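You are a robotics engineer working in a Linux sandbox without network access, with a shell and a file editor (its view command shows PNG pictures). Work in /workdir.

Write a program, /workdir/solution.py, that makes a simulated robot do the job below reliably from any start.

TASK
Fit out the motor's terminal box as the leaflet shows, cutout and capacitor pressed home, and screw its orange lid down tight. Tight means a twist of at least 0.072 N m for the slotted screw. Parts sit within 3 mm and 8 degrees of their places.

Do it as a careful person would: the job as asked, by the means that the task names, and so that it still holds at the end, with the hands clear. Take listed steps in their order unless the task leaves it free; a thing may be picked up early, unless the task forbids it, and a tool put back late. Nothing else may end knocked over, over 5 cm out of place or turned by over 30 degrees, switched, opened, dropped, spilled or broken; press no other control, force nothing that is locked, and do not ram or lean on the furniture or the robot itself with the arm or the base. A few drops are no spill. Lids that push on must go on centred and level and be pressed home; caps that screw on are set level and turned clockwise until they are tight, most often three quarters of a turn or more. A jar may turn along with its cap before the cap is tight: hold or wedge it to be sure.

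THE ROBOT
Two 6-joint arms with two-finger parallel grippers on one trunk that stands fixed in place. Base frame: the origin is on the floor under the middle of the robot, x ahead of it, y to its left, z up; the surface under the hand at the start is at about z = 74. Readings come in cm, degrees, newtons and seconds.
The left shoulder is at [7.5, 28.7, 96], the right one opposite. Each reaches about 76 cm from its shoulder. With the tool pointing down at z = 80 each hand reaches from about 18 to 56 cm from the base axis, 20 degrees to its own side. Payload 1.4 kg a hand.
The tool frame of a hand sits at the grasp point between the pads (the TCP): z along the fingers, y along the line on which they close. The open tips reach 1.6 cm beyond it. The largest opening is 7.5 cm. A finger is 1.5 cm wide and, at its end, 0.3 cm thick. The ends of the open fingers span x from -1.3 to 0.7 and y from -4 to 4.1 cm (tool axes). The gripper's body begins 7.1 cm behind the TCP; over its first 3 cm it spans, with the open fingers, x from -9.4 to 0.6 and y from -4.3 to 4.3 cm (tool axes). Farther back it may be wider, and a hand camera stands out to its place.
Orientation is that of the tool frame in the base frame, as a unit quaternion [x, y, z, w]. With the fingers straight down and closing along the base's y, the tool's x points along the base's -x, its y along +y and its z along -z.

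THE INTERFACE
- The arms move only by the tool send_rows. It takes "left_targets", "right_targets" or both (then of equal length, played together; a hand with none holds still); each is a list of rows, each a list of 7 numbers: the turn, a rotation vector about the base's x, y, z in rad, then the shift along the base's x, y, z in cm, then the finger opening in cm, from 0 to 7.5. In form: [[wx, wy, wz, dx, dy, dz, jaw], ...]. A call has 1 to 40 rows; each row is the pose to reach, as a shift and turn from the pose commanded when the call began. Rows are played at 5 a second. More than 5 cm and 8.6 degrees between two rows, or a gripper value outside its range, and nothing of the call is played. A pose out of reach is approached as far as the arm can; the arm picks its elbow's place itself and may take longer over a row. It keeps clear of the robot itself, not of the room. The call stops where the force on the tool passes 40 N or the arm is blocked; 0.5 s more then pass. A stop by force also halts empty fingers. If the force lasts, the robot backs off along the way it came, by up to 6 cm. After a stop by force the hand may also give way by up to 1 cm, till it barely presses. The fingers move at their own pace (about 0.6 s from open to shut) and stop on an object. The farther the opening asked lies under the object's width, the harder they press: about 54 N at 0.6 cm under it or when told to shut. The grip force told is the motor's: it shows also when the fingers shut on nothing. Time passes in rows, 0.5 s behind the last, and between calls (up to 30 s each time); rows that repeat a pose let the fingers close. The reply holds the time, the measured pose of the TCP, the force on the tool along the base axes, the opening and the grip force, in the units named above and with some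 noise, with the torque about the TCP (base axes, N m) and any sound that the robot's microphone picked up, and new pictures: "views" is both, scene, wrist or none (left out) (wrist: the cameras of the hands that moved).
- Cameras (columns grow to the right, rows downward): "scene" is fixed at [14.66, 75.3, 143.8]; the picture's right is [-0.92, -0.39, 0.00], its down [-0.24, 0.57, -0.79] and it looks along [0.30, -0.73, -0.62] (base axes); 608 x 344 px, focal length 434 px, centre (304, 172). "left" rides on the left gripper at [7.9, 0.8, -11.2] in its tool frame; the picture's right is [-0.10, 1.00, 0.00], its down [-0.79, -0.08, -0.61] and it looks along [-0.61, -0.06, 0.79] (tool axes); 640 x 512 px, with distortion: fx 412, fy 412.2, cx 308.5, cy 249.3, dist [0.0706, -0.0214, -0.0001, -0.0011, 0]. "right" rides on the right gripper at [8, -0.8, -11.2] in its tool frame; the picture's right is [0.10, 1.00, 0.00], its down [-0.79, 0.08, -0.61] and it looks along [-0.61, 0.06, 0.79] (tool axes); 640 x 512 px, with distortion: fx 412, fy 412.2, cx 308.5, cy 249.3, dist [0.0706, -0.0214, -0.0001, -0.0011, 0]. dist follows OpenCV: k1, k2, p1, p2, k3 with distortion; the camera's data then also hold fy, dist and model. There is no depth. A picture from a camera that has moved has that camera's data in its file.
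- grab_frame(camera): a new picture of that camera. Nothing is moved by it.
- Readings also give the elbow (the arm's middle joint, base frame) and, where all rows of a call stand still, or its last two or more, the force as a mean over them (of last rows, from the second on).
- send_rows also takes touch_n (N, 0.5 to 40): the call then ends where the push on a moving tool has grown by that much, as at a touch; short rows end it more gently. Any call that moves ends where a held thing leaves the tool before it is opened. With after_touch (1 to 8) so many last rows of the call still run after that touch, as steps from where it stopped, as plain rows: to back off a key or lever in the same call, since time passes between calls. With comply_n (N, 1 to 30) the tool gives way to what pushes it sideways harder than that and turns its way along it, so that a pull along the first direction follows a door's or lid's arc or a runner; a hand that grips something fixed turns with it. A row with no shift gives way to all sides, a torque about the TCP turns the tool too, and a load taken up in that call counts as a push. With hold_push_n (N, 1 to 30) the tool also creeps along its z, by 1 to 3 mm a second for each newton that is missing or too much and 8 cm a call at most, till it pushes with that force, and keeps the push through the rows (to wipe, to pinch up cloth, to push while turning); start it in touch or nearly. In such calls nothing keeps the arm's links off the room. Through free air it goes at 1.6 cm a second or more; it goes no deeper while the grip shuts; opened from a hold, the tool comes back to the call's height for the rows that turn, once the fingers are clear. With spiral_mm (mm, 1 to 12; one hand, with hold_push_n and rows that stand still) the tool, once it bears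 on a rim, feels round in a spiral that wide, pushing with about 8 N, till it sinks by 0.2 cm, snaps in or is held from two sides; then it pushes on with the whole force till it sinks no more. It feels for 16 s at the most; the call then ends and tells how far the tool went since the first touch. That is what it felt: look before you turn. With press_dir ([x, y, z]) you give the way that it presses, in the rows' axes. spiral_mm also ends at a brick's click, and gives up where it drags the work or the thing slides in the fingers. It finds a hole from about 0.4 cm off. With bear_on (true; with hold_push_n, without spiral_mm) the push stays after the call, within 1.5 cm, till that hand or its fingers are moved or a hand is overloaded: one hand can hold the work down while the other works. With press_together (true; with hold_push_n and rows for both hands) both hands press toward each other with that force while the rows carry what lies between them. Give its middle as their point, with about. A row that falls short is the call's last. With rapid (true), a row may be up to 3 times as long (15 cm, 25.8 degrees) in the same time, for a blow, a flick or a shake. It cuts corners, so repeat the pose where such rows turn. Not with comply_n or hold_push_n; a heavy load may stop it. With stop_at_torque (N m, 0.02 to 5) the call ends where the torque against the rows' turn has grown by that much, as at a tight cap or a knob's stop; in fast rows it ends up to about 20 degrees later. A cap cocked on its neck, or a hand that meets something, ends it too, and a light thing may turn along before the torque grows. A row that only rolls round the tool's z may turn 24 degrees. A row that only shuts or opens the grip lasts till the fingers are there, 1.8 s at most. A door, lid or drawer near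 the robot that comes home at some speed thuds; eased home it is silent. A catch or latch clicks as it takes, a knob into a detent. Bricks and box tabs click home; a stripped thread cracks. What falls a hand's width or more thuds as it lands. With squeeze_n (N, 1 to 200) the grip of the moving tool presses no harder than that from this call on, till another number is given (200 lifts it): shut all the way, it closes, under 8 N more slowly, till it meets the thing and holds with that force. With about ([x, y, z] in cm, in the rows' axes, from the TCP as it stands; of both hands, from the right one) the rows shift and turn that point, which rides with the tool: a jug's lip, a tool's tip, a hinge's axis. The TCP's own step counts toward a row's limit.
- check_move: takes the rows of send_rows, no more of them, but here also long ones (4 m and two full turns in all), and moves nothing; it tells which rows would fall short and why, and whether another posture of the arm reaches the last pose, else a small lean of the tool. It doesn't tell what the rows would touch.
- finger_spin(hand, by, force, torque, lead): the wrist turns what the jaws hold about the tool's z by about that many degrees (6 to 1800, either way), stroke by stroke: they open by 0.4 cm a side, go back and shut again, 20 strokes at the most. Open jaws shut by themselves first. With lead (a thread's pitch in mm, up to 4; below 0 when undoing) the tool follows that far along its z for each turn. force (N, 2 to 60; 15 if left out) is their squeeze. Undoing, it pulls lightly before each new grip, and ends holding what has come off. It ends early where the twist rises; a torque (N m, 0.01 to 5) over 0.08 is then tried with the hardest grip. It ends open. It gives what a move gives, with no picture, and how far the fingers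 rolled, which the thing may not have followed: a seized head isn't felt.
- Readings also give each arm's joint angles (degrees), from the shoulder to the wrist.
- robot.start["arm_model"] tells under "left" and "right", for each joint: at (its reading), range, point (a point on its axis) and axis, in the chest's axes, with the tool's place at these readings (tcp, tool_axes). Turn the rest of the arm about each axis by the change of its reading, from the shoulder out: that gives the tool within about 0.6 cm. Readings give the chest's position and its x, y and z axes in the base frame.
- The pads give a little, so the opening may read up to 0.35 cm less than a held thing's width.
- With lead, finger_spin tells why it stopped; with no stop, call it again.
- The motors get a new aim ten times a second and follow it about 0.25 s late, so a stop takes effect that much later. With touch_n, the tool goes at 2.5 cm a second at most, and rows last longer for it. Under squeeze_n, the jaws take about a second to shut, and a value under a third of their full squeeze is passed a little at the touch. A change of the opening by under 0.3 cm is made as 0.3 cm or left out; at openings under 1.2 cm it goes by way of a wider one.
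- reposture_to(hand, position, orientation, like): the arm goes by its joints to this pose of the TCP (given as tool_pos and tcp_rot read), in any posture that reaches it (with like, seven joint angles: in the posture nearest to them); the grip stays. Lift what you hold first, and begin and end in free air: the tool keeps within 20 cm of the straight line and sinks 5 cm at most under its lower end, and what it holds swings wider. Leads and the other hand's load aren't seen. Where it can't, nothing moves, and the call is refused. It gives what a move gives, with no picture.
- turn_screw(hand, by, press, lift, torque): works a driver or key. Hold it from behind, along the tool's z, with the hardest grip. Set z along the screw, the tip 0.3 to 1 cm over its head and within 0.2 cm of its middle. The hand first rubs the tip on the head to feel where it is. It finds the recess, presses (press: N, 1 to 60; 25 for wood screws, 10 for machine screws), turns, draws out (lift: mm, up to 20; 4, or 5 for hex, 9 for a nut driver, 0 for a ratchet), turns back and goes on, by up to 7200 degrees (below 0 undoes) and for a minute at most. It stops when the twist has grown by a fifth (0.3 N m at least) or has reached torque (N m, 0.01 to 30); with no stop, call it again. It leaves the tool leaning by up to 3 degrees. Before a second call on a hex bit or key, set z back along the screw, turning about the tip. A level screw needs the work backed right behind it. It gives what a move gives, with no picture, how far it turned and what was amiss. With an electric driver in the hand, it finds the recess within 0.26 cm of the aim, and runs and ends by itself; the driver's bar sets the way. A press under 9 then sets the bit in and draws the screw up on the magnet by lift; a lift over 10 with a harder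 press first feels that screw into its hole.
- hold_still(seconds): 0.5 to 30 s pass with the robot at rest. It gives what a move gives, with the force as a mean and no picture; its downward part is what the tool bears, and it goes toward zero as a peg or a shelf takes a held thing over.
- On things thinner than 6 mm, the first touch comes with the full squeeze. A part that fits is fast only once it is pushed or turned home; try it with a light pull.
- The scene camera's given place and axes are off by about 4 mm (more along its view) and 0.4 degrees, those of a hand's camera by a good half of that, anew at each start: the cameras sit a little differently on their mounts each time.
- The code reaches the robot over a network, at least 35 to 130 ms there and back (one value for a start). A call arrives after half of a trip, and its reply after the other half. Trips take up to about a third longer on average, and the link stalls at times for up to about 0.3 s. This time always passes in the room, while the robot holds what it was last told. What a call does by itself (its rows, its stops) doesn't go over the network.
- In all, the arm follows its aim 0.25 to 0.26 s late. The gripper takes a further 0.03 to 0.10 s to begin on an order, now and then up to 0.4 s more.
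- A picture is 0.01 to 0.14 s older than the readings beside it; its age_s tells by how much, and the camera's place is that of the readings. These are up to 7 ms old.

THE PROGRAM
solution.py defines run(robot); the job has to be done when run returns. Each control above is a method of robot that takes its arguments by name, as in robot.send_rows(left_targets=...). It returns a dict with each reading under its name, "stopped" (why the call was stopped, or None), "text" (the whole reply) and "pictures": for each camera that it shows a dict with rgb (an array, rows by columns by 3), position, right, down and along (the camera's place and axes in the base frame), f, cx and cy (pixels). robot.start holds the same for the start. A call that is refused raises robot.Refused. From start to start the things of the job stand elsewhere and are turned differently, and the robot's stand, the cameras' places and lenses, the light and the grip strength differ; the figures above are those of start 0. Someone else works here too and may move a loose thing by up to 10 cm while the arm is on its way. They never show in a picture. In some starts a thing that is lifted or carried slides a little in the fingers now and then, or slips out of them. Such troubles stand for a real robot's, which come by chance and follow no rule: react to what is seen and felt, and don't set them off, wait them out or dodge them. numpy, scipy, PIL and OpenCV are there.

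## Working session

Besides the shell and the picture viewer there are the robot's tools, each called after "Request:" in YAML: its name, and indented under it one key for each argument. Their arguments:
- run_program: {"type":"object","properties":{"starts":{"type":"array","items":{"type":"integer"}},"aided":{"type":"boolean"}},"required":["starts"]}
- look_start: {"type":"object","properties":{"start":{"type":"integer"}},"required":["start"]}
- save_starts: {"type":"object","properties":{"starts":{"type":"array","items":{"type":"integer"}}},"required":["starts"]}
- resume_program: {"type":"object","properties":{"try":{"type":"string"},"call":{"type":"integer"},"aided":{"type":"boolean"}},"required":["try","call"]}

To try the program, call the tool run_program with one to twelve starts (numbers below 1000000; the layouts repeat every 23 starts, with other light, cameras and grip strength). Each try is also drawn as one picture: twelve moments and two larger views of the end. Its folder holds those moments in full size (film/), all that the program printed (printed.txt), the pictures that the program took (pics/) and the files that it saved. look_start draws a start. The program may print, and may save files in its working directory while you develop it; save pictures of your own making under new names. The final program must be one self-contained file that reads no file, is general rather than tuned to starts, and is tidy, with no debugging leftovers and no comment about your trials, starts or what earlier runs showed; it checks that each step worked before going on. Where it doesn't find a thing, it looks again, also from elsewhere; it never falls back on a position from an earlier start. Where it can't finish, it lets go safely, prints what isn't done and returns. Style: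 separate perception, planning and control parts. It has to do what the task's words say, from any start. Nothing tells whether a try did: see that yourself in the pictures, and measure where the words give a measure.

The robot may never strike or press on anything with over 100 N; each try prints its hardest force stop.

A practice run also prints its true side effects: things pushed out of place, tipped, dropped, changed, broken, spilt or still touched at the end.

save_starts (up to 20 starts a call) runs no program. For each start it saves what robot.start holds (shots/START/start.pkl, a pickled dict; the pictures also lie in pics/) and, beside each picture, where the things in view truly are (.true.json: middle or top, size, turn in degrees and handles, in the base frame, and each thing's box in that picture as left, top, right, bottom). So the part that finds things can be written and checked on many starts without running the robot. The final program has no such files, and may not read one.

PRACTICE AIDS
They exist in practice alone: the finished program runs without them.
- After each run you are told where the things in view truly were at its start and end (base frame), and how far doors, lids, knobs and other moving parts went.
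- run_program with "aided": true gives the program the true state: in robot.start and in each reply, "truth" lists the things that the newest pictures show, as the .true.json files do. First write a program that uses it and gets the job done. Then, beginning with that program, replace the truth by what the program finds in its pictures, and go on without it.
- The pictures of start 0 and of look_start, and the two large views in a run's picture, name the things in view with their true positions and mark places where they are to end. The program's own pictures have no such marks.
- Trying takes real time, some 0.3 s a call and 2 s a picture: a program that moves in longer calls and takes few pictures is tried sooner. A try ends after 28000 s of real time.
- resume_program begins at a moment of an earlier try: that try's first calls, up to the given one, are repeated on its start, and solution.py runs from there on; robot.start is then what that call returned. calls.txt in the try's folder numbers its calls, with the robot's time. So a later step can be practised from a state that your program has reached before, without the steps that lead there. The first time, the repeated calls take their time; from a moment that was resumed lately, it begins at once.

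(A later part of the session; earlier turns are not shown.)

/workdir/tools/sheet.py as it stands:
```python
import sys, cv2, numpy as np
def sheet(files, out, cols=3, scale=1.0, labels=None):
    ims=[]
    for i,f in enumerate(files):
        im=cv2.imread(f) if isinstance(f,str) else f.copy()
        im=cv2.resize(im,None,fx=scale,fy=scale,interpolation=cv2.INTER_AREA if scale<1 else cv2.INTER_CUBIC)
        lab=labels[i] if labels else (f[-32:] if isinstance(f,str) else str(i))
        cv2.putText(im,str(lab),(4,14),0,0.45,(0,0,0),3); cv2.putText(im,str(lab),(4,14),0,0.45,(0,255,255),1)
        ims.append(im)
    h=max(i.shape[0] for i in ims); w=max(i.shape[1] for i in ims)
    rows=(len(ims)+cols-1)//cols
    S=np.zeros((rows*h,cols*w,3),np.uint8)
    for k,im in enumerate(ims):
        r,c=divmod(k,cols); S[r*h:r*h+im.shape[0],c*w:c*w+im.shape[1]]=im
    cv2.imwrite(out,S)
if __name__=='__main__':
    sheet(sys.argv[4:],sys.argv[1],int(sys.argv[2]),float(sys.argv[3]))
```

View /workdir/tmp/a.png

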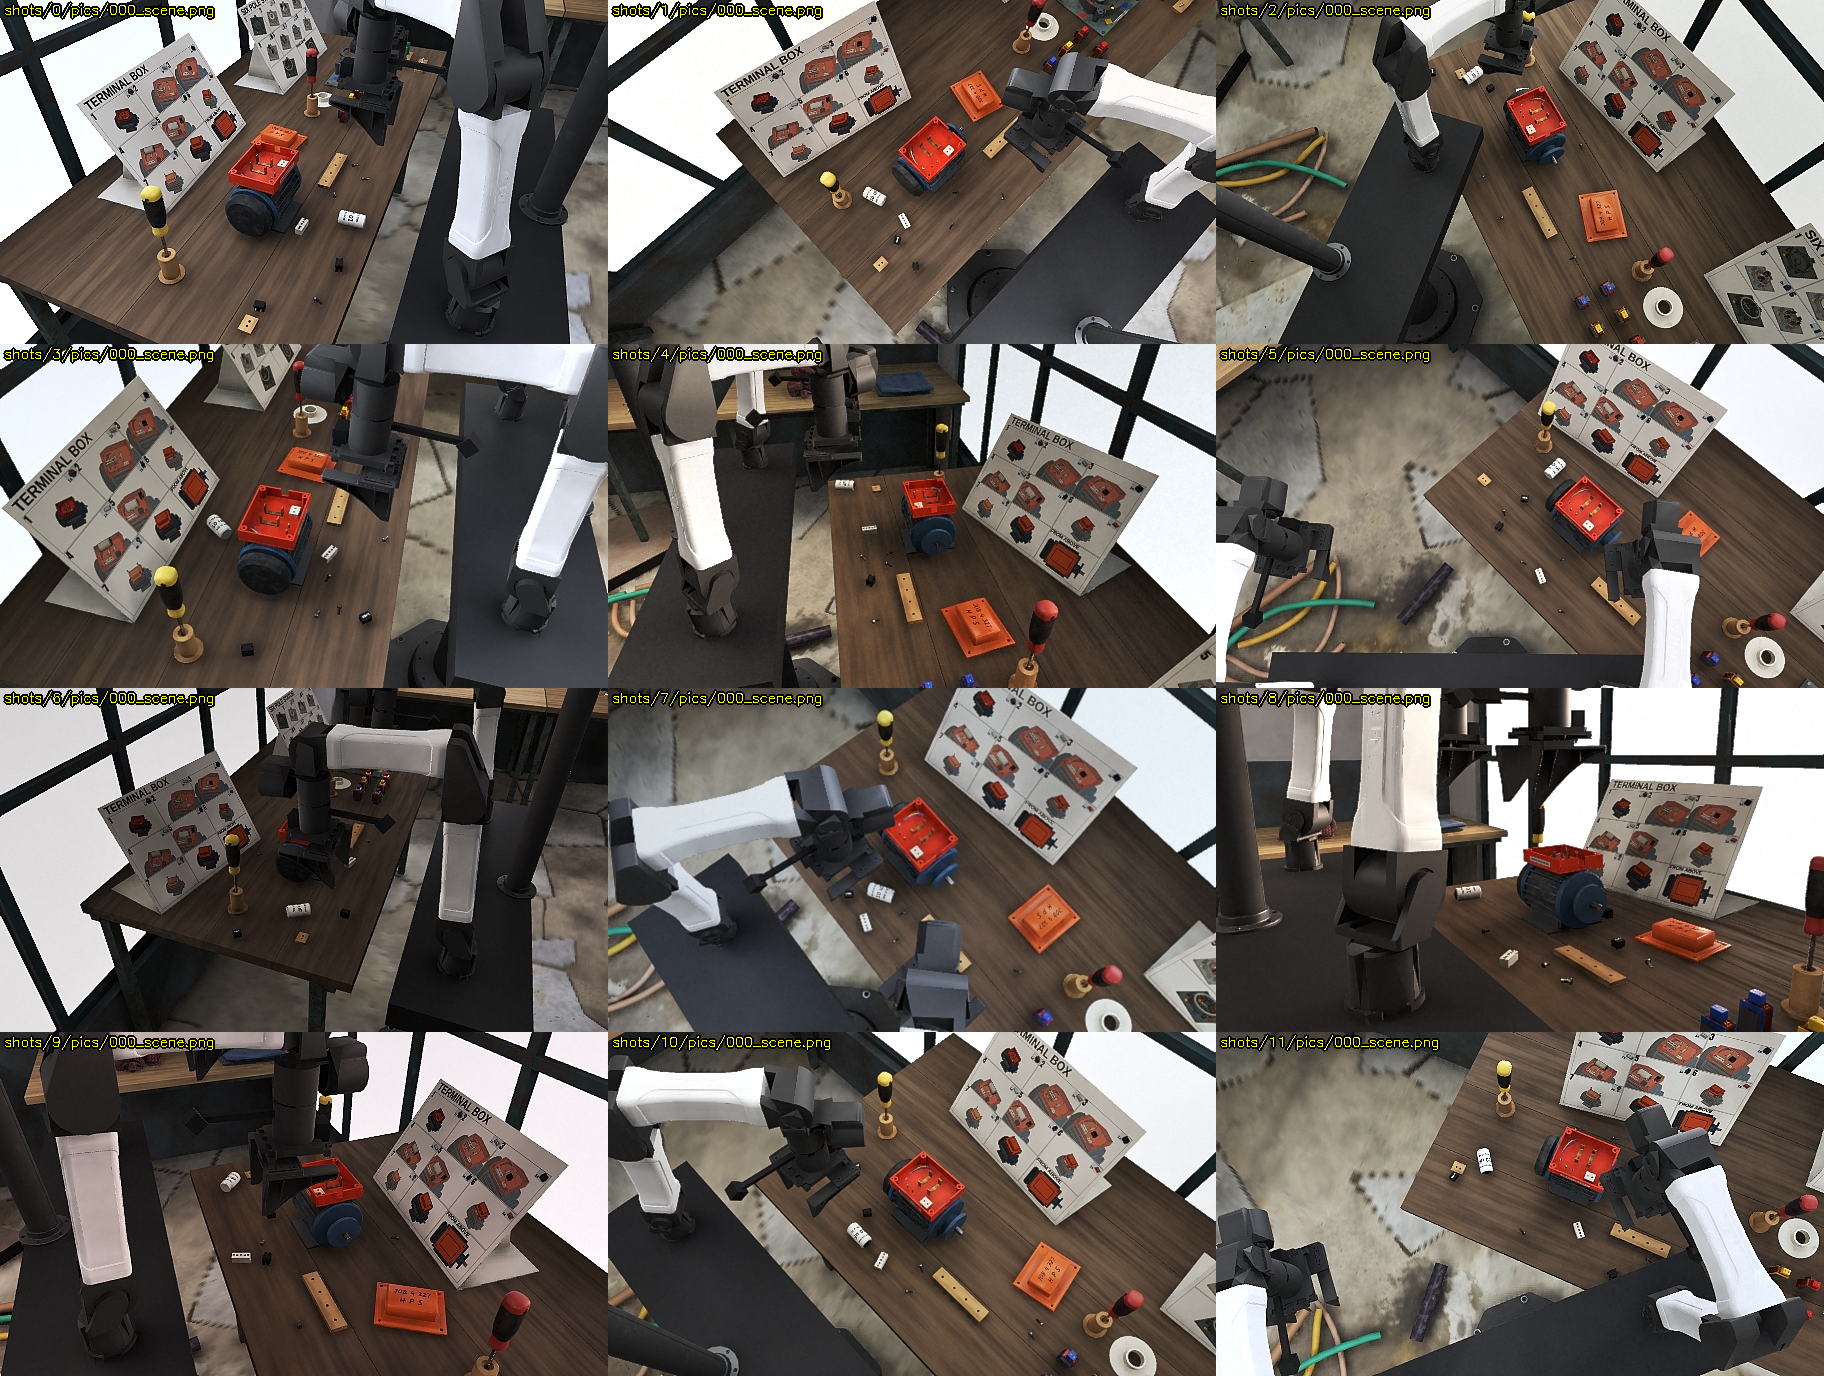

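```bash
cd /workdir; python3 tools/sheet.py tmp/a.png 3 1 $(for i in 12 13 14 15 16 17 18 19 20 21 22; do echo shots/$i/pics/000_scene.png; done)
python3 - <<'E'
import json,glob,pickle
for s in range(12,23):
    T={}
    for c in ['scene','left','right']:
        for t in json.load(open(f'shots/{s}/pics/000_{c}.true.json'))['things']:
            T[(t['name'],tuple(t['centre']))]=t
    d=pickle.load(open(f'shots/{s}/start.pkl','rb'))
    print('==',s,d['left_tool_pos'],d['right_tool_pos'],d['pictures']['scene']['position'],d['pictures']['scene']['f'])
    print('; '.join(f"{t['name'].split()[-1]} {t['centre'][:2]} {t['yaw']:.0f} {t['tilt']}" for k,t in sorted(T.items()) if 'pole' not in k[0]))
E
```

```text
== 12 [29.94, 14.6, 102.42] [29.03, -16.34, 102.4] [ 27.52  66.43 150.82] 462.7
grommet [33.3, 20.7] 25 0; screwdriver [57.7, -45.5] -107 87; screwdriver [60.0, 23.2] -86 88; lid [52.6, -21.7] 103 0; motor [50.5, -0.9] -90 0; capacitor [32.5, 6.4] -149 0; screw [32.5, -5.1] 170 79; screw [36.2, -1.4] 134 80; screw [38.5, -6.0] 150 80; screw [66.0, -27.7] 36 80; block [59.5, 14.8] -143 0; cutout [47.6, 15.3] 137 0
== 13 [26.49, 7.43, 102.41] [25.41, -10.02, 102.42] [  5.36  73.92 111.26] 380.5
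grommet [30.5, 30.4] 29 0; screwdriver [60.0, 23.2] -86 88; lid [54.1, -28.2] 4 0; motor [50.5, -0.9] -90 0; capacitor [50.4, 22.9] -164 0; screw [35.4, -2.0] -178 80; screw [35.7, 4.5] -69 79; screw [36.7, -17.9] 152 80; screw [61.9, -18.5] -46 79; block [60.3, 14.1] -160 0; cutout [40.6, 1.2] -88 0
== 14 [30.63, 30.13, 102.32] [30.45, -44.75, 102.4] [-33.19 -75.19 148.03] 472.6
grommet [49.1, -1.3] 93 0; screwdriver [15.7, -65.9] -152 87; lid [32.3, -64.1] 88 0; leaflet [65.8, -49.8] -117 0; motor [42.1, -29.3] -135 0; capacitor [58.9, -9.7] -83 0; screw [30.4, -21.4] 102 80; screw [33.1, -24.1] -21 79; screw [44.0, -11.1] 70 79; screw [47.1, -42.2] 73 79; block [39.1, -17.1] -164 0
== 15 [26.33, 7.38, 102.42] [29.98, -14.29, 102.37] [ 24.08  70.16 136.81] 374.5
grommet [36.3, -21.7] -35 0; screwdriver [60.0, 23.2] -86 88; lid [48.7, -30.4] 70 0; motor [50.5, -0.9] -90 0; capacitor [48.4, 23.8] 89 0; screw [29.9, -2.8] 136 80; screw [37.8, -8.3] 160 80; screw [38.6, 17.3] 5 79; screw [39.5, -3.4] 166 80; block [38.5, 4.1] -163 0; cutout [45.4, 31.3] 167 0
== 16 [30.63, 30.0, 102.39] [29.04, -40.14, 102.4] [ 63.83  25.88 172.34] 472.6
grommet [39.2, -14.9] 176 0; screwdriver [15.7, -65.9] -152 87; lid [32.2, -55.4] 156 0; leaflet [68.1, -48.3] -134 0; motor [42.1, -29.3] -135 0; capacitor [47.1, -8.2] 140 0; screw [26.9, -46.3] 164 80; screw [27.2, -18.2] -10 80; screw [45.9, -40.5] 84 80; screw [48.3, -43.4] 15 79; block [20.3, -25.3] 113 0; cutout [45.6, 3.0] -172 0
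== 17 [26.18, 46.02, 102.2] [25.7, -9.32, 102.4] [ 19.54 -19.19 182.9 ] 472.6
grommet [50.4, 28.9] 2 0; screwdriver [60.0, 23.2] -86 88; lid [66.9, -28.8] 102 0; motor [50.5, -0.9] -90 0; capacitor [43.8, 25.1] -155 0; screw [30.3, -16.9] -95 79; screw [37.0, -22.4] 58 80; screw [40.0, -33.2] 178 79; screw [41.0, 11.1] 87 79; block [31.7, 24.0] -136 0; cutout [59.2, 31.0] -147 0
== 18 [31.36, 30.49, 102.46] [39.76, -30.17, 88.32] [ 11.15  14.03 185.26] 439.1
grommet [35.1, 32.0] -118 0; screwdriver [52.7, -20.5] -107 87; lid [50.8, -0.2] 178 0; disc [52.5, -30.0] -90 0; capacitor [40.8, 55.2] -69 0; screw [26.8, 9.2] -85 80; screw [32.6, 3.8] 27 79; screw [51.3, 9.5] 13 79; block [57.9, 21.3] -31 0; cutout [33.2, 42.8] 54 0
== 19 [26.54, 45.65, 102.24] [25.67, -9.3, 102.38] [ 27.5  -56.35 153.24] 383.6
grommet [44.3, -4.2] 113 0; lid [65.3, -17.5] 114 0; motor [55.5, 4.1] -90 0; capacitor [52.9, 31.8] 31 0; screw [38.4, -9.7] -114 80; screw [39.8, -4.4] 109 80; screw [44.1, 13.1] 154 80; block [35.1, 8.3] -117 0; cutout [46.1, 40.3] -82 0
== 20 [27.95, 18.37, 102.38] [28.21, -43.28, 102.25] [ 18.86 -19.45 185.17] 472.6
grommet [59.8, -4.4] 72 0; screwdriver [57.7, -40.5] -107 87; lid [57.7, -26.1] -112 0; capacitor [36.2, 32.7] 91 0; screw [33.1, -4.2] 161 79; screw [35.5, 16.4] 128 80; screw [38.6, -5.2] -112 80; screw [52.9, -15.9] -14 79; block [39.8, 12.9] -81 0; cutout [40.0, 21.8] 87 0
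== 21 [25.98, 8.93, 102.46] [31.4, -23.85, 102.39] [ -9.8  -69.76 109.63] 472.6
grommet [60.9, -0.5] -66 0; screwdriver [57.7, -40.5] -107 87; lid [53.5, -24.4] 87 0; motor [50.5, 4.1] -90 0; capacitor [36.7, 2.8] -24 0; screw [35.9, -10.8] 177 80; screw [48.7, -13.8] 91 79; screw [50.6, 20.2] 167 80; screw [52.6, -9.1] 43 79; block [35.3, -4.7] 57 0; cutout [44.0, 25.9] -80 0
== 22 [30.69, 30.14, 102.3] [23.78, -31.31, 102.4] [ 51.31  34.97 169.96] 445.4
grommet [53.3, -11.6] 101 0; lid [28.4, -50.5] 144 0; motor [42.1, -36.3] -135 0; capacitor [59.0, -4.7] -169 0; screw [24.7, -27.0] 79 80; screw [28.6, -38.2] -151 80; screw [38.2, -58.8] 141 79; block [43.9, -11.1] -20 0; cutout [36.7, -26.1] -82 0
```

View /workdir/tmp/a.png

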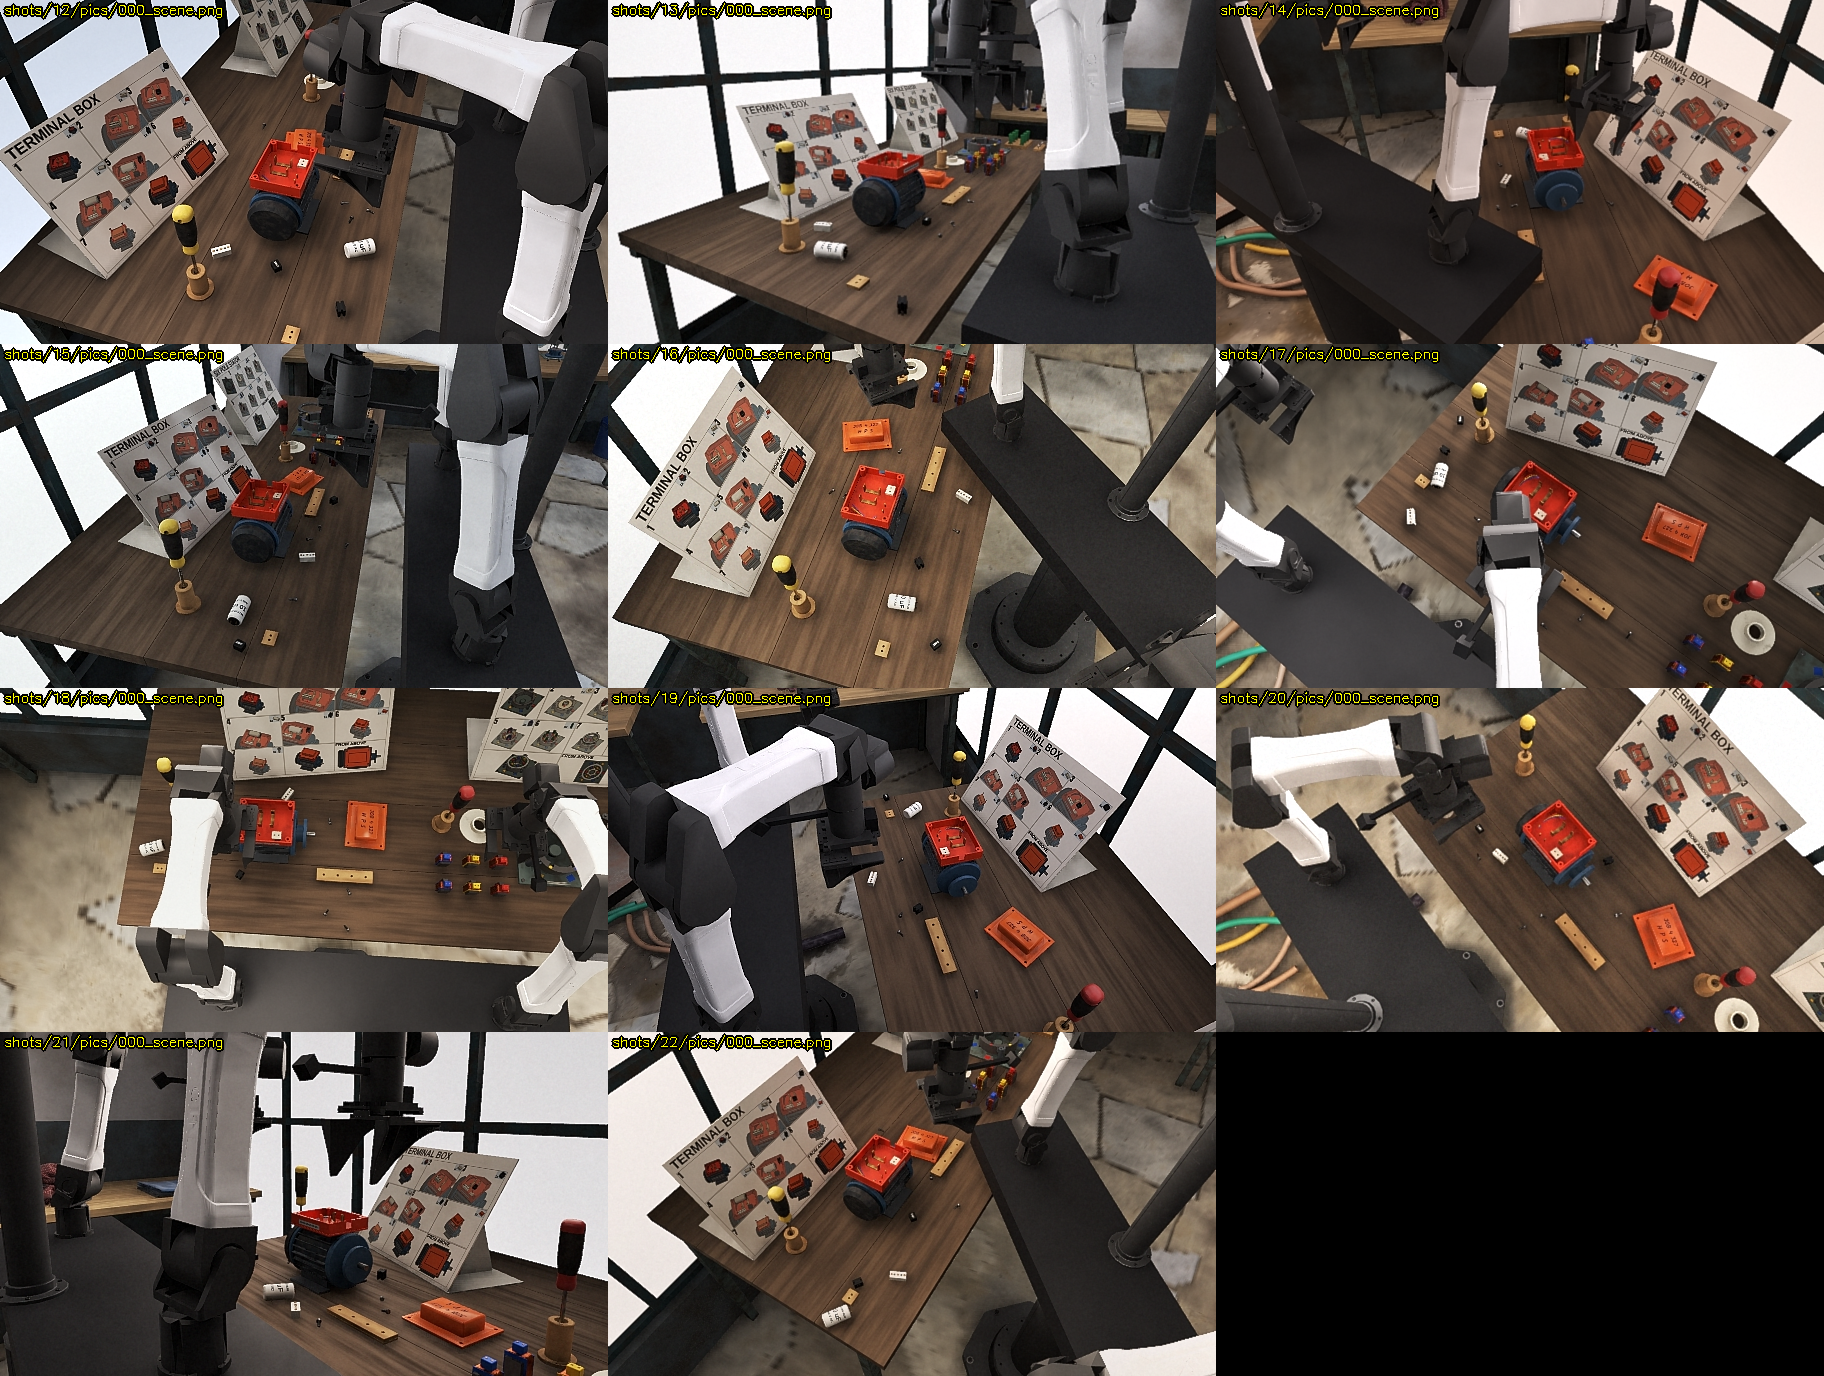

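```bash
cd /workdir; mkdir -p dev; cat > dev/kin.py <<'E'
import numpy as np
from scipy.spatial.transform import Rotation as Rot
def rv(v): return Rot.from_rotvec(v).as_matrix()
def lg(R): return Rot.from_matrix(R).as_rotvec()
def T(R=np.eye(3),p=(0,0,0)):
    M=np.eye(4); M[:3,:3]=R; M[:3,3]=p; return M
def inv(M):
    return T(M[:3,:3].T,-M[:3,:3].T@M[:3,3])
def Rz(d): return rv([0,0,np.radians(d)])
def Ry(d): return rv([0,np.radians(d),0])
def Rx(d): return rv([np.radians(d),0,0])
DOWN=np.diag([-1.,1,-1])
class Arm:
    def __init__(s,start,side):
        m=start['arm_model'][side]; idx=[0,1,3,4,5,6]
        C=np.array(start['chest axes']).T; c=np.array(start['chest position'])
        s.q0=np.radians(np.array(m['at'])[idx])
        s.ax=np.array(m['axis'])[idx]@C.T; s.ax/=np.linalg.norm(s.ax,axis=1)[:,None]
        s.pt=np.array(m['point'])[idx]@C.T+c
        s.lim=np.radians(np.array(m['range'])[idx])
        u,_,v=np.linalg.svd(C@np.array(m['tool_axes']).T)
        s.M=T(u@v,C@np.array(m['tcp'])+c)
    def fk(s,q,full=False):
        G=np.eye(4); A=[];P=[]
        for i in range(6):
            A.append(G[:3,:3]@s.ax[i]); P.append(G[:3,:3]@s.pt[i]+G[:3,3])
            R=rv(s.ax[i]*(q[i]-s.q0[i])); G=G@T(R,s.pt[i]-R@s.pt[i])
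        G=G@s.M
        return (G,np.array(A),np.array(P)) if full else G
    def ik(s,G,q):
        q=np.array(q,float)
        for it in range(60):
            F,A,P=s.fk(q,True)
            e=np.r_[G[:3,3]-F[:3,3],20*lg(G[:3,:3]@F[:3,:3].T)]
            if np.linalg.norm(e)<1e-3: break
            J=np.r_[np.cross(A,F[:3,3]-P).T,20*A.T]
            d=np.linalg.solve(J.T@J+0.5*np.eye(6),J.T@e)
            d*=min(1,0.4/np.abs(d).max())
            q=np.clip(q+d,s.lim[:,0],s.lim[:,1])
        return q,np.linalg.norm(e)
E
python3 - <<'E'
import sys; sys.path.insert(0,'dev')
from kin import *
import pickle
d=pickle.load(open('shots/0/start.pkl','rb'))
np.set_printoptions(precision=2,suppress=True,linewidth=150)
for side in ['left','right']:
    a=Arm(d,side)
    G,A,P=a.fk(np.radians([0,0,90,90,90,0]),True)
    print(G);print(A);print(P)
a=Arm(d,'left')
# reach with tool down
for z in [75,88,95,105,110,115]:
    ok=[]
    for r in range(5,75,2):
        q,e=a.ik(T(DOWN,[6+r,30,z]),np.radians([0,20,80,80,90,0]))
        if e<0.05: ok.append(r)
    print(z,ok[0] if ok else None,ok[-1] if ok else None)
E
```

```text
[[ -1.     0.    -0.    28.12]
 [  0.     1.     0.    30.  ]
 [  0.     0.    -1.   104.38]
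 [  0.     0.     0.     1.  ]]
[[ 0.  0. -1.]
 [ 0.  1.  0.]
 [ 0.  1.  0.]
 [ 0.  1. -0.]
 [ 1. -0. -0.]
 [ 0. -0.  1.]]
[[  6.02  30.01  91.92]
 [  8.02  30.01  96.01]
 [  8.03  30.   122.41]
 [ 32.53  30.   128.41]
 [ 36.48  30.   121.  ]
 [ 32.52  29.99 117.48]]
[[ -1.     0.     0.    28.09]
 [  0.     1.    -0.   -30.01]
 [ -0.    -0.    -1.   104.38]
 [  0.     0.     0.     1.  ]]
[[ 0.  0.  1.]
 [ 0.  1.  0.]
 [ 0.  1.  0.]
 [ 0.  1.  0.]
 [-1.  0. -0.]
 [ 0. -0. -1.]]
[[  6.   -29.99  91.92]
 [  8.   -29.99  96.01]
 [  8.   -29.99 122.41]
 [ 32.49 -30.   128.41]
 [ 36.45 -30.01 121.01]
 [ 32.5  -30.   117.48]]
75 7 49
88 5 45
95 5 41
105 None None
110 None None
115 None None
```

```bash
cd /workdir; cat > dev/ex.py <<'E'
import numpy as np, pickle, time
from kin import *
np.set_printoptions(precision=2,suppress=True,linewidth=170)
class X:
    def __init__(s,robot):
        s.r=robot; s.last=robot.start; s.log=[]
        st=robot.start
        if 'arm_model' not in st: st=pickle.load(open('/workdir/shots/0/start.pkl','rb'))
        s.arm={h:Arm(st,h) for h in('left','right')}
        s.jaw={h:min(7.5,s.last[h+'_opening']) for h in s.arm}
        s.cmd={h:s.pose(h) for h in s.arm}
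    def pose(s,h,r=None):
        r=r or s.last
        return T(Rot.from_quat(r[h+'_tcp_rot']).as_matrix(),r[h+'_tool_pos'])
    def q(s,h): return np.radians(np.array(s.last[h+'_joint angles'])[[0,1,3,4,5,6]])
    def rec(s,name,r):
        s.last={**s.last,**r}; s.log.append((name,r)); return r
    def move(s,h,G,jaw=None,step=3.0,deg=7.0,hold=0,**kw):
        A=s.cmd[h]; jaw=s.jaw[h] if jaw is None else jaw
        w=lg(G[:3,:3]@A[:3,:3].T); d=G[:3,3]-A[:3,3]
        n=int(max(1,np.ceil(np.linalg.norm(d)/step),np.ceil(np.degrees(np.linalg.norm(w))/deg)))
        n=min(n,40-hold)
        rows=[[*(w*k/n),*(d*k/n),jaw] for k in list(range(1,n+1))+[n]*hold]
        r=s.rec('move',s.r.send_rows(**{h+'_targets':np.array(rows).tolist()},**kw))
        s.jaw[h]=jaw
        s.cmd[h]=G.copy() if not r['stopped'] else s.pose(h)
        P=s.pose(h)
        print(h,'move t',r['time'],'to',G[:3,3],'err',P[:3,3]-G[:3,3],np.degrees(lg(P[:3,:3]@G[:3,:3].T)),'F',r[h+'_force'],'open',r[h+'_opening'],r['stopped'])
        return r
    def snap(s,c,name=''):
        r=s.r.grab_frame(camera=c); r['pose']={h:s.pose(h) for h in s.arm}; r['q']={h:s.q(h) for h in s.arm}; r['name']=name
        s.log.append(('snap',r)); return r
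    def save(s): pickle.dump(s.log,open('log.pkl','wb'))
E
cat > solution.py <<'E'
import sys,os
sys.path.insert(0,'/workdir/dev')
def run(robot):
    print(os.getcwd(), os.listdir('.'), os.path.exists('/workdir/dev'))
    from ex import X,T,Ry,Rz,Rx,DOWN,np
    x=X(robot)
    h='left'
    r=x.move(h,T(Ry(-45)@DOWN,[45,10,108]))
    print(r['text']); print(r.keys())
    r=x.snap(h); print(r.keys(), r['text'])
    x.move(h,T(Ry(-70)@DOWN,[58,8,102])); x.snap(h)
    x.move(h,T(Ry(-70)@DOWN,[62,20,100])); x.snap(h)
    x.move(h,T(Ry(-70)@DOWN,[62,-4,100])); x.snap(h)
    x.move(h,T(Ry(-20)@DOWN,[50,9,100])); x.snap(h)
    x.move(h,T(Ry(0)@DOWN,[50,9,93])); x.snap(h)
    x.move(h,T(Ry(10)@DOWN,[47,9,92])); x.snap(h)
    x.move(h,T(Ry(-20)@DOWN,[55,9,92])); x.snap(h)
    x.save()
E
```

```text
(no output)
```

Request:
run_program:
  starts: [0]
  aided: true

```text
start 0: the program ran to its end; ended at 15 s after 16 calls; force stops 0; side effects: none; picture: runs/004_start0/film.png
truly, at the start (base frame, cm): terminal block middle [41.1, 12.1, 74.7], turned 88.0 degrees; cable grommet middle [29.9, 19.4, 74.9], turned -162.0 degrees; hooded box lid middle [60.3, -17.2, 75.7], turned 174.0 degrees; thermal cutout middle [40.2, 34.3, 74.8], turned -170.0 degrees; run capacitor middle [31.5, 6.4, 75.5], turned 4.0 degrees; slotted screw middle [30.9, 28.5, 74.4], turned 167.0 degrees; slotted screw middle [38.1, -1.2, 74.4], turned -68.0 degrees; slotted screw middle [32.9, -10.1, 74.3], turned 148.0 degrees; slotted screw middle [37.0, -14.5, 74.3], turned 166.0 degrees; open pump motor middle [50.5, 9.1, 81.3], turned -90.0 degrees; blue wound pole middle [40.1, -35.0, 76.8], turned 0.0 degrees; blue wound pole middle [47.1, -35.0, 76.8], turned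 0.0 degrees; cross screwdriver middle [57.7, -35.5, 84.8], turned -107.0 degrees; yellow wound pole middle [40.1, -42.0, 76.8], turned 0.0 degrees; yellow wound pole middle [47.1, -42.0, 76.8], turned 0.0 degrees; flat screwdriver middle [60.0, 33.2, 85.3], turned -86.0 degrees
truly, at the end (base frame, cm): terminal block middle [41.1, 12.1, 74.7], turned 88.0 degrees; cable grommet middle [29.9, 19.4, 74.9], turned -162.0 degrees; hooded box lid middle [60.3, -17.2, 75.7], turned 174.0 degrees; thermal cutout middle [40.2, 34.3, 74.8], turned -170.0 degrees; run capacitor middle [31.5, 6.4, 75.5], turned 4.0 degrees; slotted screw middle [30.9, 28.5, 74.4], turned 167.0 degrees; slotted screw middle [38.1, -1.2, 74.4], turned -68.0 degrees; slotted screw middle [32.9, -10.1, 74.3], turned 148.0 degrees; slotted screw middle [37.0, -14.5, 74.3], turned 166.0 degrees; open pump motor middle [50.5, 9.1, 81.3], turned -90.0 degrees; flat screwdriver middle [60.0, 33.2, 85.3], turned -86.0 degrees; leaflet middle [81.9, 0.1, 87.3], turned -87.0 degrees; blue wound pole middle [40.1, -35.0, 76.8], turned 0.0 degrees; blue wound pole middle [47.1, -35.0, 76.8], turned 0.0 degrees; cross screwdriver middle [57.7, -35.5, 84.8], turned -107.0 degrees; yellow wound pole middle [40.1, -42.0, 76.8], turned 0.0 degrees
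/workdir/runs/004_start0 ['.link', 'solution.py', 'printed.txt', 'pics'] True
left move t 2.2 to [ 45.  10. 108.] err [ 0.01 -0.14 -0.13] [-0.15  0.48  0.06] F [-1.8, 0.6, -1.7] open 7.51 None
time: 2.2
left_tool_pos: [45.01, 9.86, 107.87]
left_tcp_rot: [-0.001, 0.926, -0.001, 0.379]
left_force: [-1.8, 0.6, -1.7]
left_wrist_torque: [-0.02, 0.02, 0.04]
left_opening: 7.51
left_gripper_force: 0.0
left_joint angles: [33.4, 12.0, 0.0, 76.4, 52.1, 112.6, 25.3]
left_elbow: [12.3, 25.9, 121.81]
right_tool_pos: [29.86, -14.72, 102.44]
right_tcp_rot: [0.0, 1.0, 0.002, -0.002]
right_force: [-0.3, 0.2, -0.1]
right_wrist_torque: [0.0, -0.02, 0.0]
right_opening: 7.51
right_gripper_force: 0.1
right_joint angles: [28.3, 11.7, 0.0, 81.6, 86.8, 89.7, 28.2]
right_elbow: [12.51, -26.5, 121.89]
left joints allow a turn about the tool's z of: [150.0, -90.0]
chest position: [0.01, 0.01, 96.01]
chest axes: [[1.0, 0.0, 0.0], [0.0, 1.0, 0.0], [0.0, 0.0, 1.0]]
dict_keys(['stopped', 'text', 'time', 'left_tool_pos', 'left_tcp_rot', 'left_force', 'left_wrist_torque', 'left_opening', 'left_gripper_force', 'left_joint angles', 'left_elbow', 'right_tool_pos', 'right_tcp_rot', 'right_force', 'right_wrist_torque', 'right_opening', 'right_gripper_force', 'right_joint angles', 'right_elbow', "left joints allow a turn about the tool's z of", 'chest position', 'chest axes', 'truth', 'pictures'])
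dict_keys(['stopped', 'text', 'taken', 'truth', 'pictures', 'pose', 'q', 'name']) taken
left move t 4.1 to [ 58.   8. 102.] err [-0.13 -0.13  0.23] [-0.44 -0.05 -0.17] F [1.5, -1.4, 1.9] open 7.51 None
left move t 5.8 to [ 62.  20. 100.] err [-0.01 -0.01  0.35] [-0.16  0.04  0.03] F [-1.2, 0.5, 0.1] open 7.51 None
left move t 8.2 to [ 62.  -4. 100.] err [0.01 0.   0.23] [-0.28  0.04 -0.2 ] F [-4.8, 4.3, -1.4] open 7.51 None
left move t 10.7 to [ 50.   9. 100.] err [-0.04 -0.04 -0.15] [-0.02  0.19  0.11] F [3.2, -2.4, -0.1] open 7.51 None
left move t 11.6 to [50.  9. 93.] err [-0.19 -0.12  6.33] [ -0.12 -18.76   0.12] F [3.9, -2.4, 1.3] open 7.51 None
left move t 12.7 to [47.  9. 92.] err [2.06 0.1  6.88] [ -0.23 -26.32   0.02] F [1.8, -1.1, 0.9] open 7.51 None
left move t 14.4 to [55.  9. 92.] err [2.08 0.25 6.58] [ -0.25 -25.8    0.07] F [-1.1, 0.6, -1.1] open 7.51 None
```

```bash
cd /workdir/runs/004_start0; ls . pics film; cat calls.txt; python3 - <<'E'
import pickle
L=pickle.load(open('log.pkl','rb'))
for n,r in L[8:14]:
    if n=='move': print(r['text'].split('right_tool')[0], r['text'].split('right_elbow')[1]); 
print([t for t in L[3][1]['truth']])
E
```

```text
.:
calls.txt
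film
film.png
log.pkl
pics
printed.txt
solution.py

film:
00_0s.png
01_0s.png
02_6s.png
03_6s.png
04_6s.png
05_6s.png
06_12s.png
07_12s.png
08_12s.png
09_12s.png
10_15s.png
11_15s.png

pics:
000_left.json
000_left.png
000_right.json
000_right.png
000_scene.json
000_scene.png
002_left.json
002_left.png
004_left.json
004_left.png
007_left.json
007_left.png
009_left.json
009_left.png
011_left.json
011_left.png
014_left.json
014_left.png
016_left.json
016_left.png
018_left.json
018_left.png
1 2.2 s send_rows
2 2.3 s grab_frame
3 4.1 s send_rows
4 4.2 s grab_frame
5 5.8 s send_rows
6 5.9 s grab_frame
7 8.2 s send_rows
8 8.2 s grab_frame
9 10.7 s send_rows
10 10.8 s grab_frame
11 11.6 s send_rows
12 11.7 s grab_frame
13 12.7 s send_rows
14 12.8 s grab_frame
15 14.4 s send_rows
16 14.5 s grab_frame
time: 10.7
left_tool_pos: [49.96, 8.96, 99.85]
left_tcp_rot: [-0.001, 0.985, 0.0, 0.172]
left_force: [3.2, -2.4, -0.1]
left_wrist_torque: [0.03, -0.01, 0.02]
left_opening: 7.51
left_gripper_force: 0.0
left_joint angles: [26.3, 52.2, 0.0, 23.4, 86.5, 98.7, 25.1]
left_elbow: [26.49, 19.79, 112.2]
 : [12.51, -26.5, 121.89]
left joints allow a turn about the tool's z of: [10.0, -90.0]
chest position: [0.01, 0.01, 96.01]
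chest axes: [[1.0, 0.0, 0.0], [0.0, 1.0, 0.0], [0.0, 0.0, 1.0]]
time: 11.6
left_tool_pos: [49.81, 8.88, 99.33]
left_tcp_rot: [-0.001, 0.987, -0.001, 0.163]
left_force: [3.9, -2.4, 1.3]
left_wrist_torque: [0.06, 0.02, -0.01]
left_opening: 7.51
left_gripper_force: 0.0
left_joint angles: [26.3, 52.3, 0.0, 24.5, 86.2, 98.0, 25.2]
left_elbow: [26.5, 19.89, 112.1]
left hand out of reach, approached as far as the arm can: row 1 (row 1: joint 4 at its end (1 is at the shoulder); short by 1.6 cm and 5.0 degrees)
 : [12.51, -26.5, 121.89]
left joints allow a turn about the tool's z of: [10.0, -90.0]
chest position: [0.01, 0.01, 96.01]
chest axes: [[1.0, 0.0, 0.0], [0.0, 1.0, 0.0], [0.0, 0.0, 1.0]]
time: 12.7
left_tool_pos: [49.06, 9.1, 98.88]
left_tcp_rot: [0.0, 0.99, -0.002, 0.142]
left_force: [1.8, -1.1, 0.9]
left_wrist_torque: [0.03, 0.01, 0.01]
left_opening: 7.51
left_gripper_force: 0.0
left_joint angles: [26.1, 52.1, 0.0, 25.7, 87.3, 96.9, 25.1]
left_elbow: [26.5, 19.99, 112.21]
left hand out of reach, approached as far as the arm can: row 1 (row 1: joint 4 at its end (1 is at the shoulder); short by 0.6 cm and 3.0 degrees)
 : [12.51, -26.5, 121.89]
left joints allow a turn about the tool's z of: [10.0, -90.0]
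chest position: [0.01, 0.01, 96.01]
chest axes: [[1.0, 0.0, 0.0], [0.0, 1.0, 0.0], [0.0, 0.0, 1.0]]
[{'name': 'terminal block', 'centre': [41.1, 12.1, 74.7], 'size': [3.8, 1.6, 1.5], 'yaw': 88.0, 'tilt': 0, 'foot_top_z': [74.0, 75.5]}, {'name': 'cable grommet', 'centre': [29.9, 19.4, 74.9], 'size': [1.4, 2.1, 1.9], 'yaw': -162.0, 'tilt': 0, 'foot_top_z': [74.0, 75.9]}, {'name': 'hooded box lid', 'centre': [60.3, -17.2, 75.7], 'size': [12.8, 10.4, 3.4], 'yaw': 174.0, 'tilt': 0, 'foot_top_z': [74.0, 77.4]}, {'name': 'thermal cutout', 'centre': [40.2, 34.3, 74.8], 'size': [2.0, 1.6, 1.9], 'yaw': -170.0, 'tilt': 90, 'foot_top_z': [74.0, 75.6]}, {'name': 'run capacitor', 'centre': [31.5, 6.4, 75.5], 'size': [6.2, 2.9, 2.9], 'yaw': 4.0, 'tilt': 0, 'foot_top_z': [74.0, 76.9]}, {'name': 'slotted screw', 'centre': [30.9, 28.5, 74.4], 'size': [0.9, 0.9, 1.8], 'yaw': 167.0, 'tilt': 79, 'foot_top_z': [73.7, 75.0]}, {'name': 'slotted screw', 'centre': [38.1, -1.2, 74.4], 'size': [0.9, 0.9, 1.8], 'yaw': -68.0, 'tilt': 79, 'foot_top_z': [73.7, 75.0]}, {'name': 'slotted screw', 'centre': [32.9, -10.1, 74.3], 'size': [0.9, 0.9, 1.8], 'yaw': 148.0, 'tilt': 80, 'foot_top_z': [73.6, 75.1]}, {'name': 'slotted screw', 'centre': [37.0, -14.5, 74.3], 'size': [0.9, 0.9, 1.8], 'yaw': 166.0, 'tilt': 80, 'foot_top_z': [73.6, 75.1]}, {'name': 'open pump motor', 'centre': [50.5, 9.1, 81.3], 'size': [21.8, 13.0, 14.6], 'yaw': -90.0, 'tilt': 0, 'foot_top_z': [74.0, 88.6]}, {'name': 'flat screwdriver', 'centre': [60.0, 33.2, 85.3], 'size': [21.4, 3.4, 3.1], 'yaw': -86.0, 'tilt': 88, 'foot_top_z': [74.6, 96.1], 'handles': [[60.0, 33.4, 91.3]]}, {'name': 'leaflet', 'centre': [81.9, 0.1, 87.3], 'size': [42.0, 19.3, 26.5], 'yaw': -87.0, 'tilt': 0, 'foot_top_z': [74.0, 100.5]}, {'name': 'blue wound pole', 'centre':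 [40.1, -35.0, 76.8], 'size': [3.2, 3.2, 5.7], 'yaw': 0.0, 'tilt': 0, 'foot_top_z': [74.0, 79.7]}, {'name': 'blue wound pole', 'centre': [47.1, -35.0, 76.8], 'size': [3.2, 3.2, 5.7], 'yaw': 0.0, 'tilt': 0, 'foot_top_z': [74.0, 79.7]}, {'name': 'cross screwdriver', 'centre': [57.7, -35.5, 84.8], 'size': [20.4, 3.4, 3.1], 'yaw': -107.0, 'tilt': 87, 'foot_top_z': [74.5, 95.1], 'handles': [[57.8, -35.1, 90.5]]}, {'name': 'yellow wound pole', 'centre': [40.1, -42.0, 76.8], 'size': [3.2, 3.2, 5.7], 'yaw': 0.0, 'tilt': 0, 'foot_top_z': [74.0, 79.7]}]
```

View /workdir/runs/004_start0/film.png

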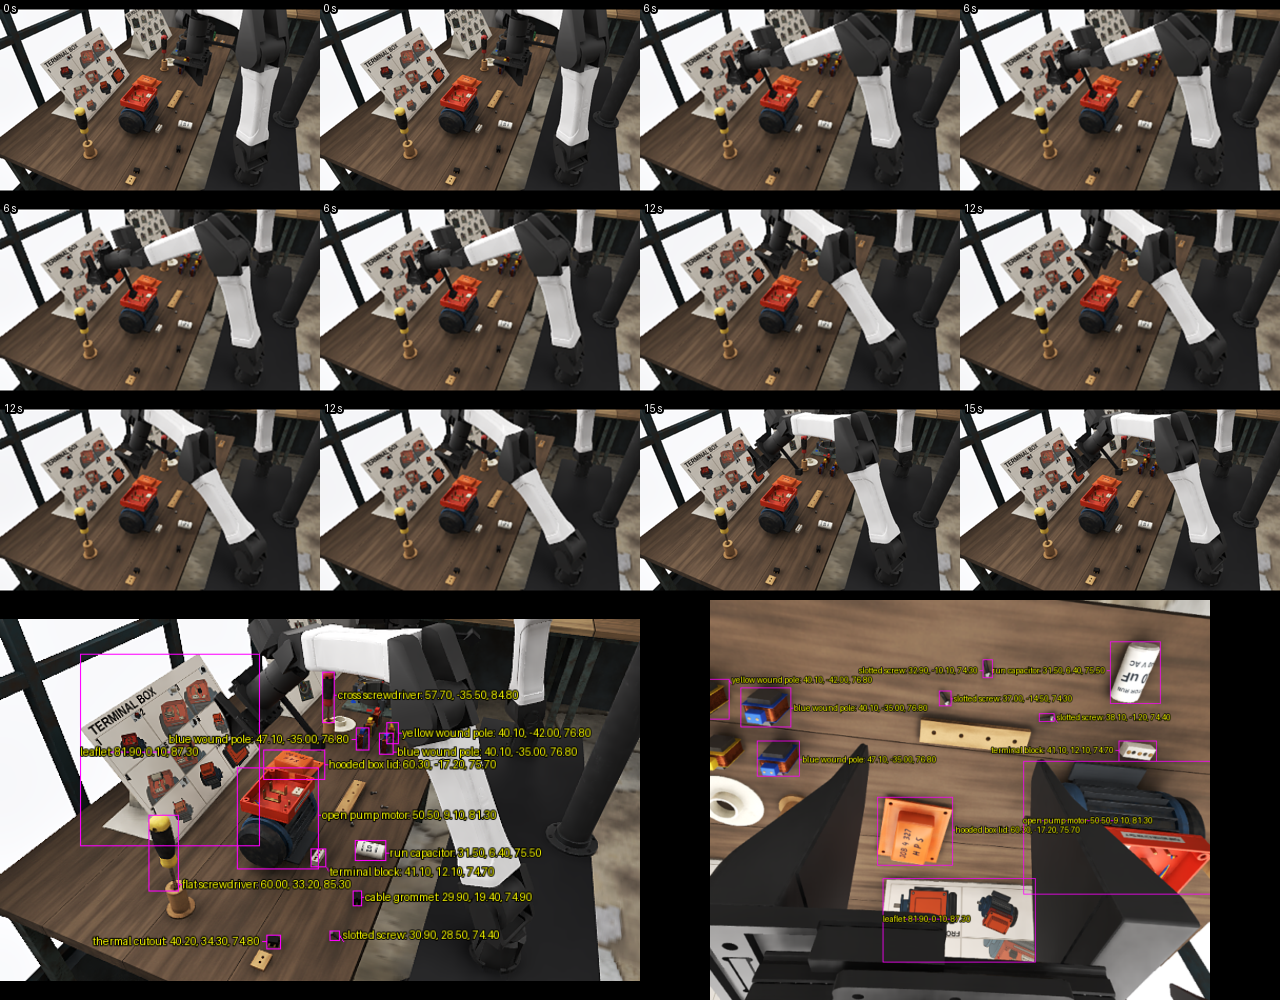

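```bash
cd /workdir; python3 - <<'E'
import cv2,sys
sys.path.insert(0,'tools')
from sheet import sheet
ims=[cv2.rotate(cv2.imread(f'runs/004_start0/pics/{k}_left.png'),cv2.ROTATE_180) for k in ['002','004','007','009','011','018']]
sheet(ims,'tmp/a.png',3,1)
E
```

```text
(no output)
```

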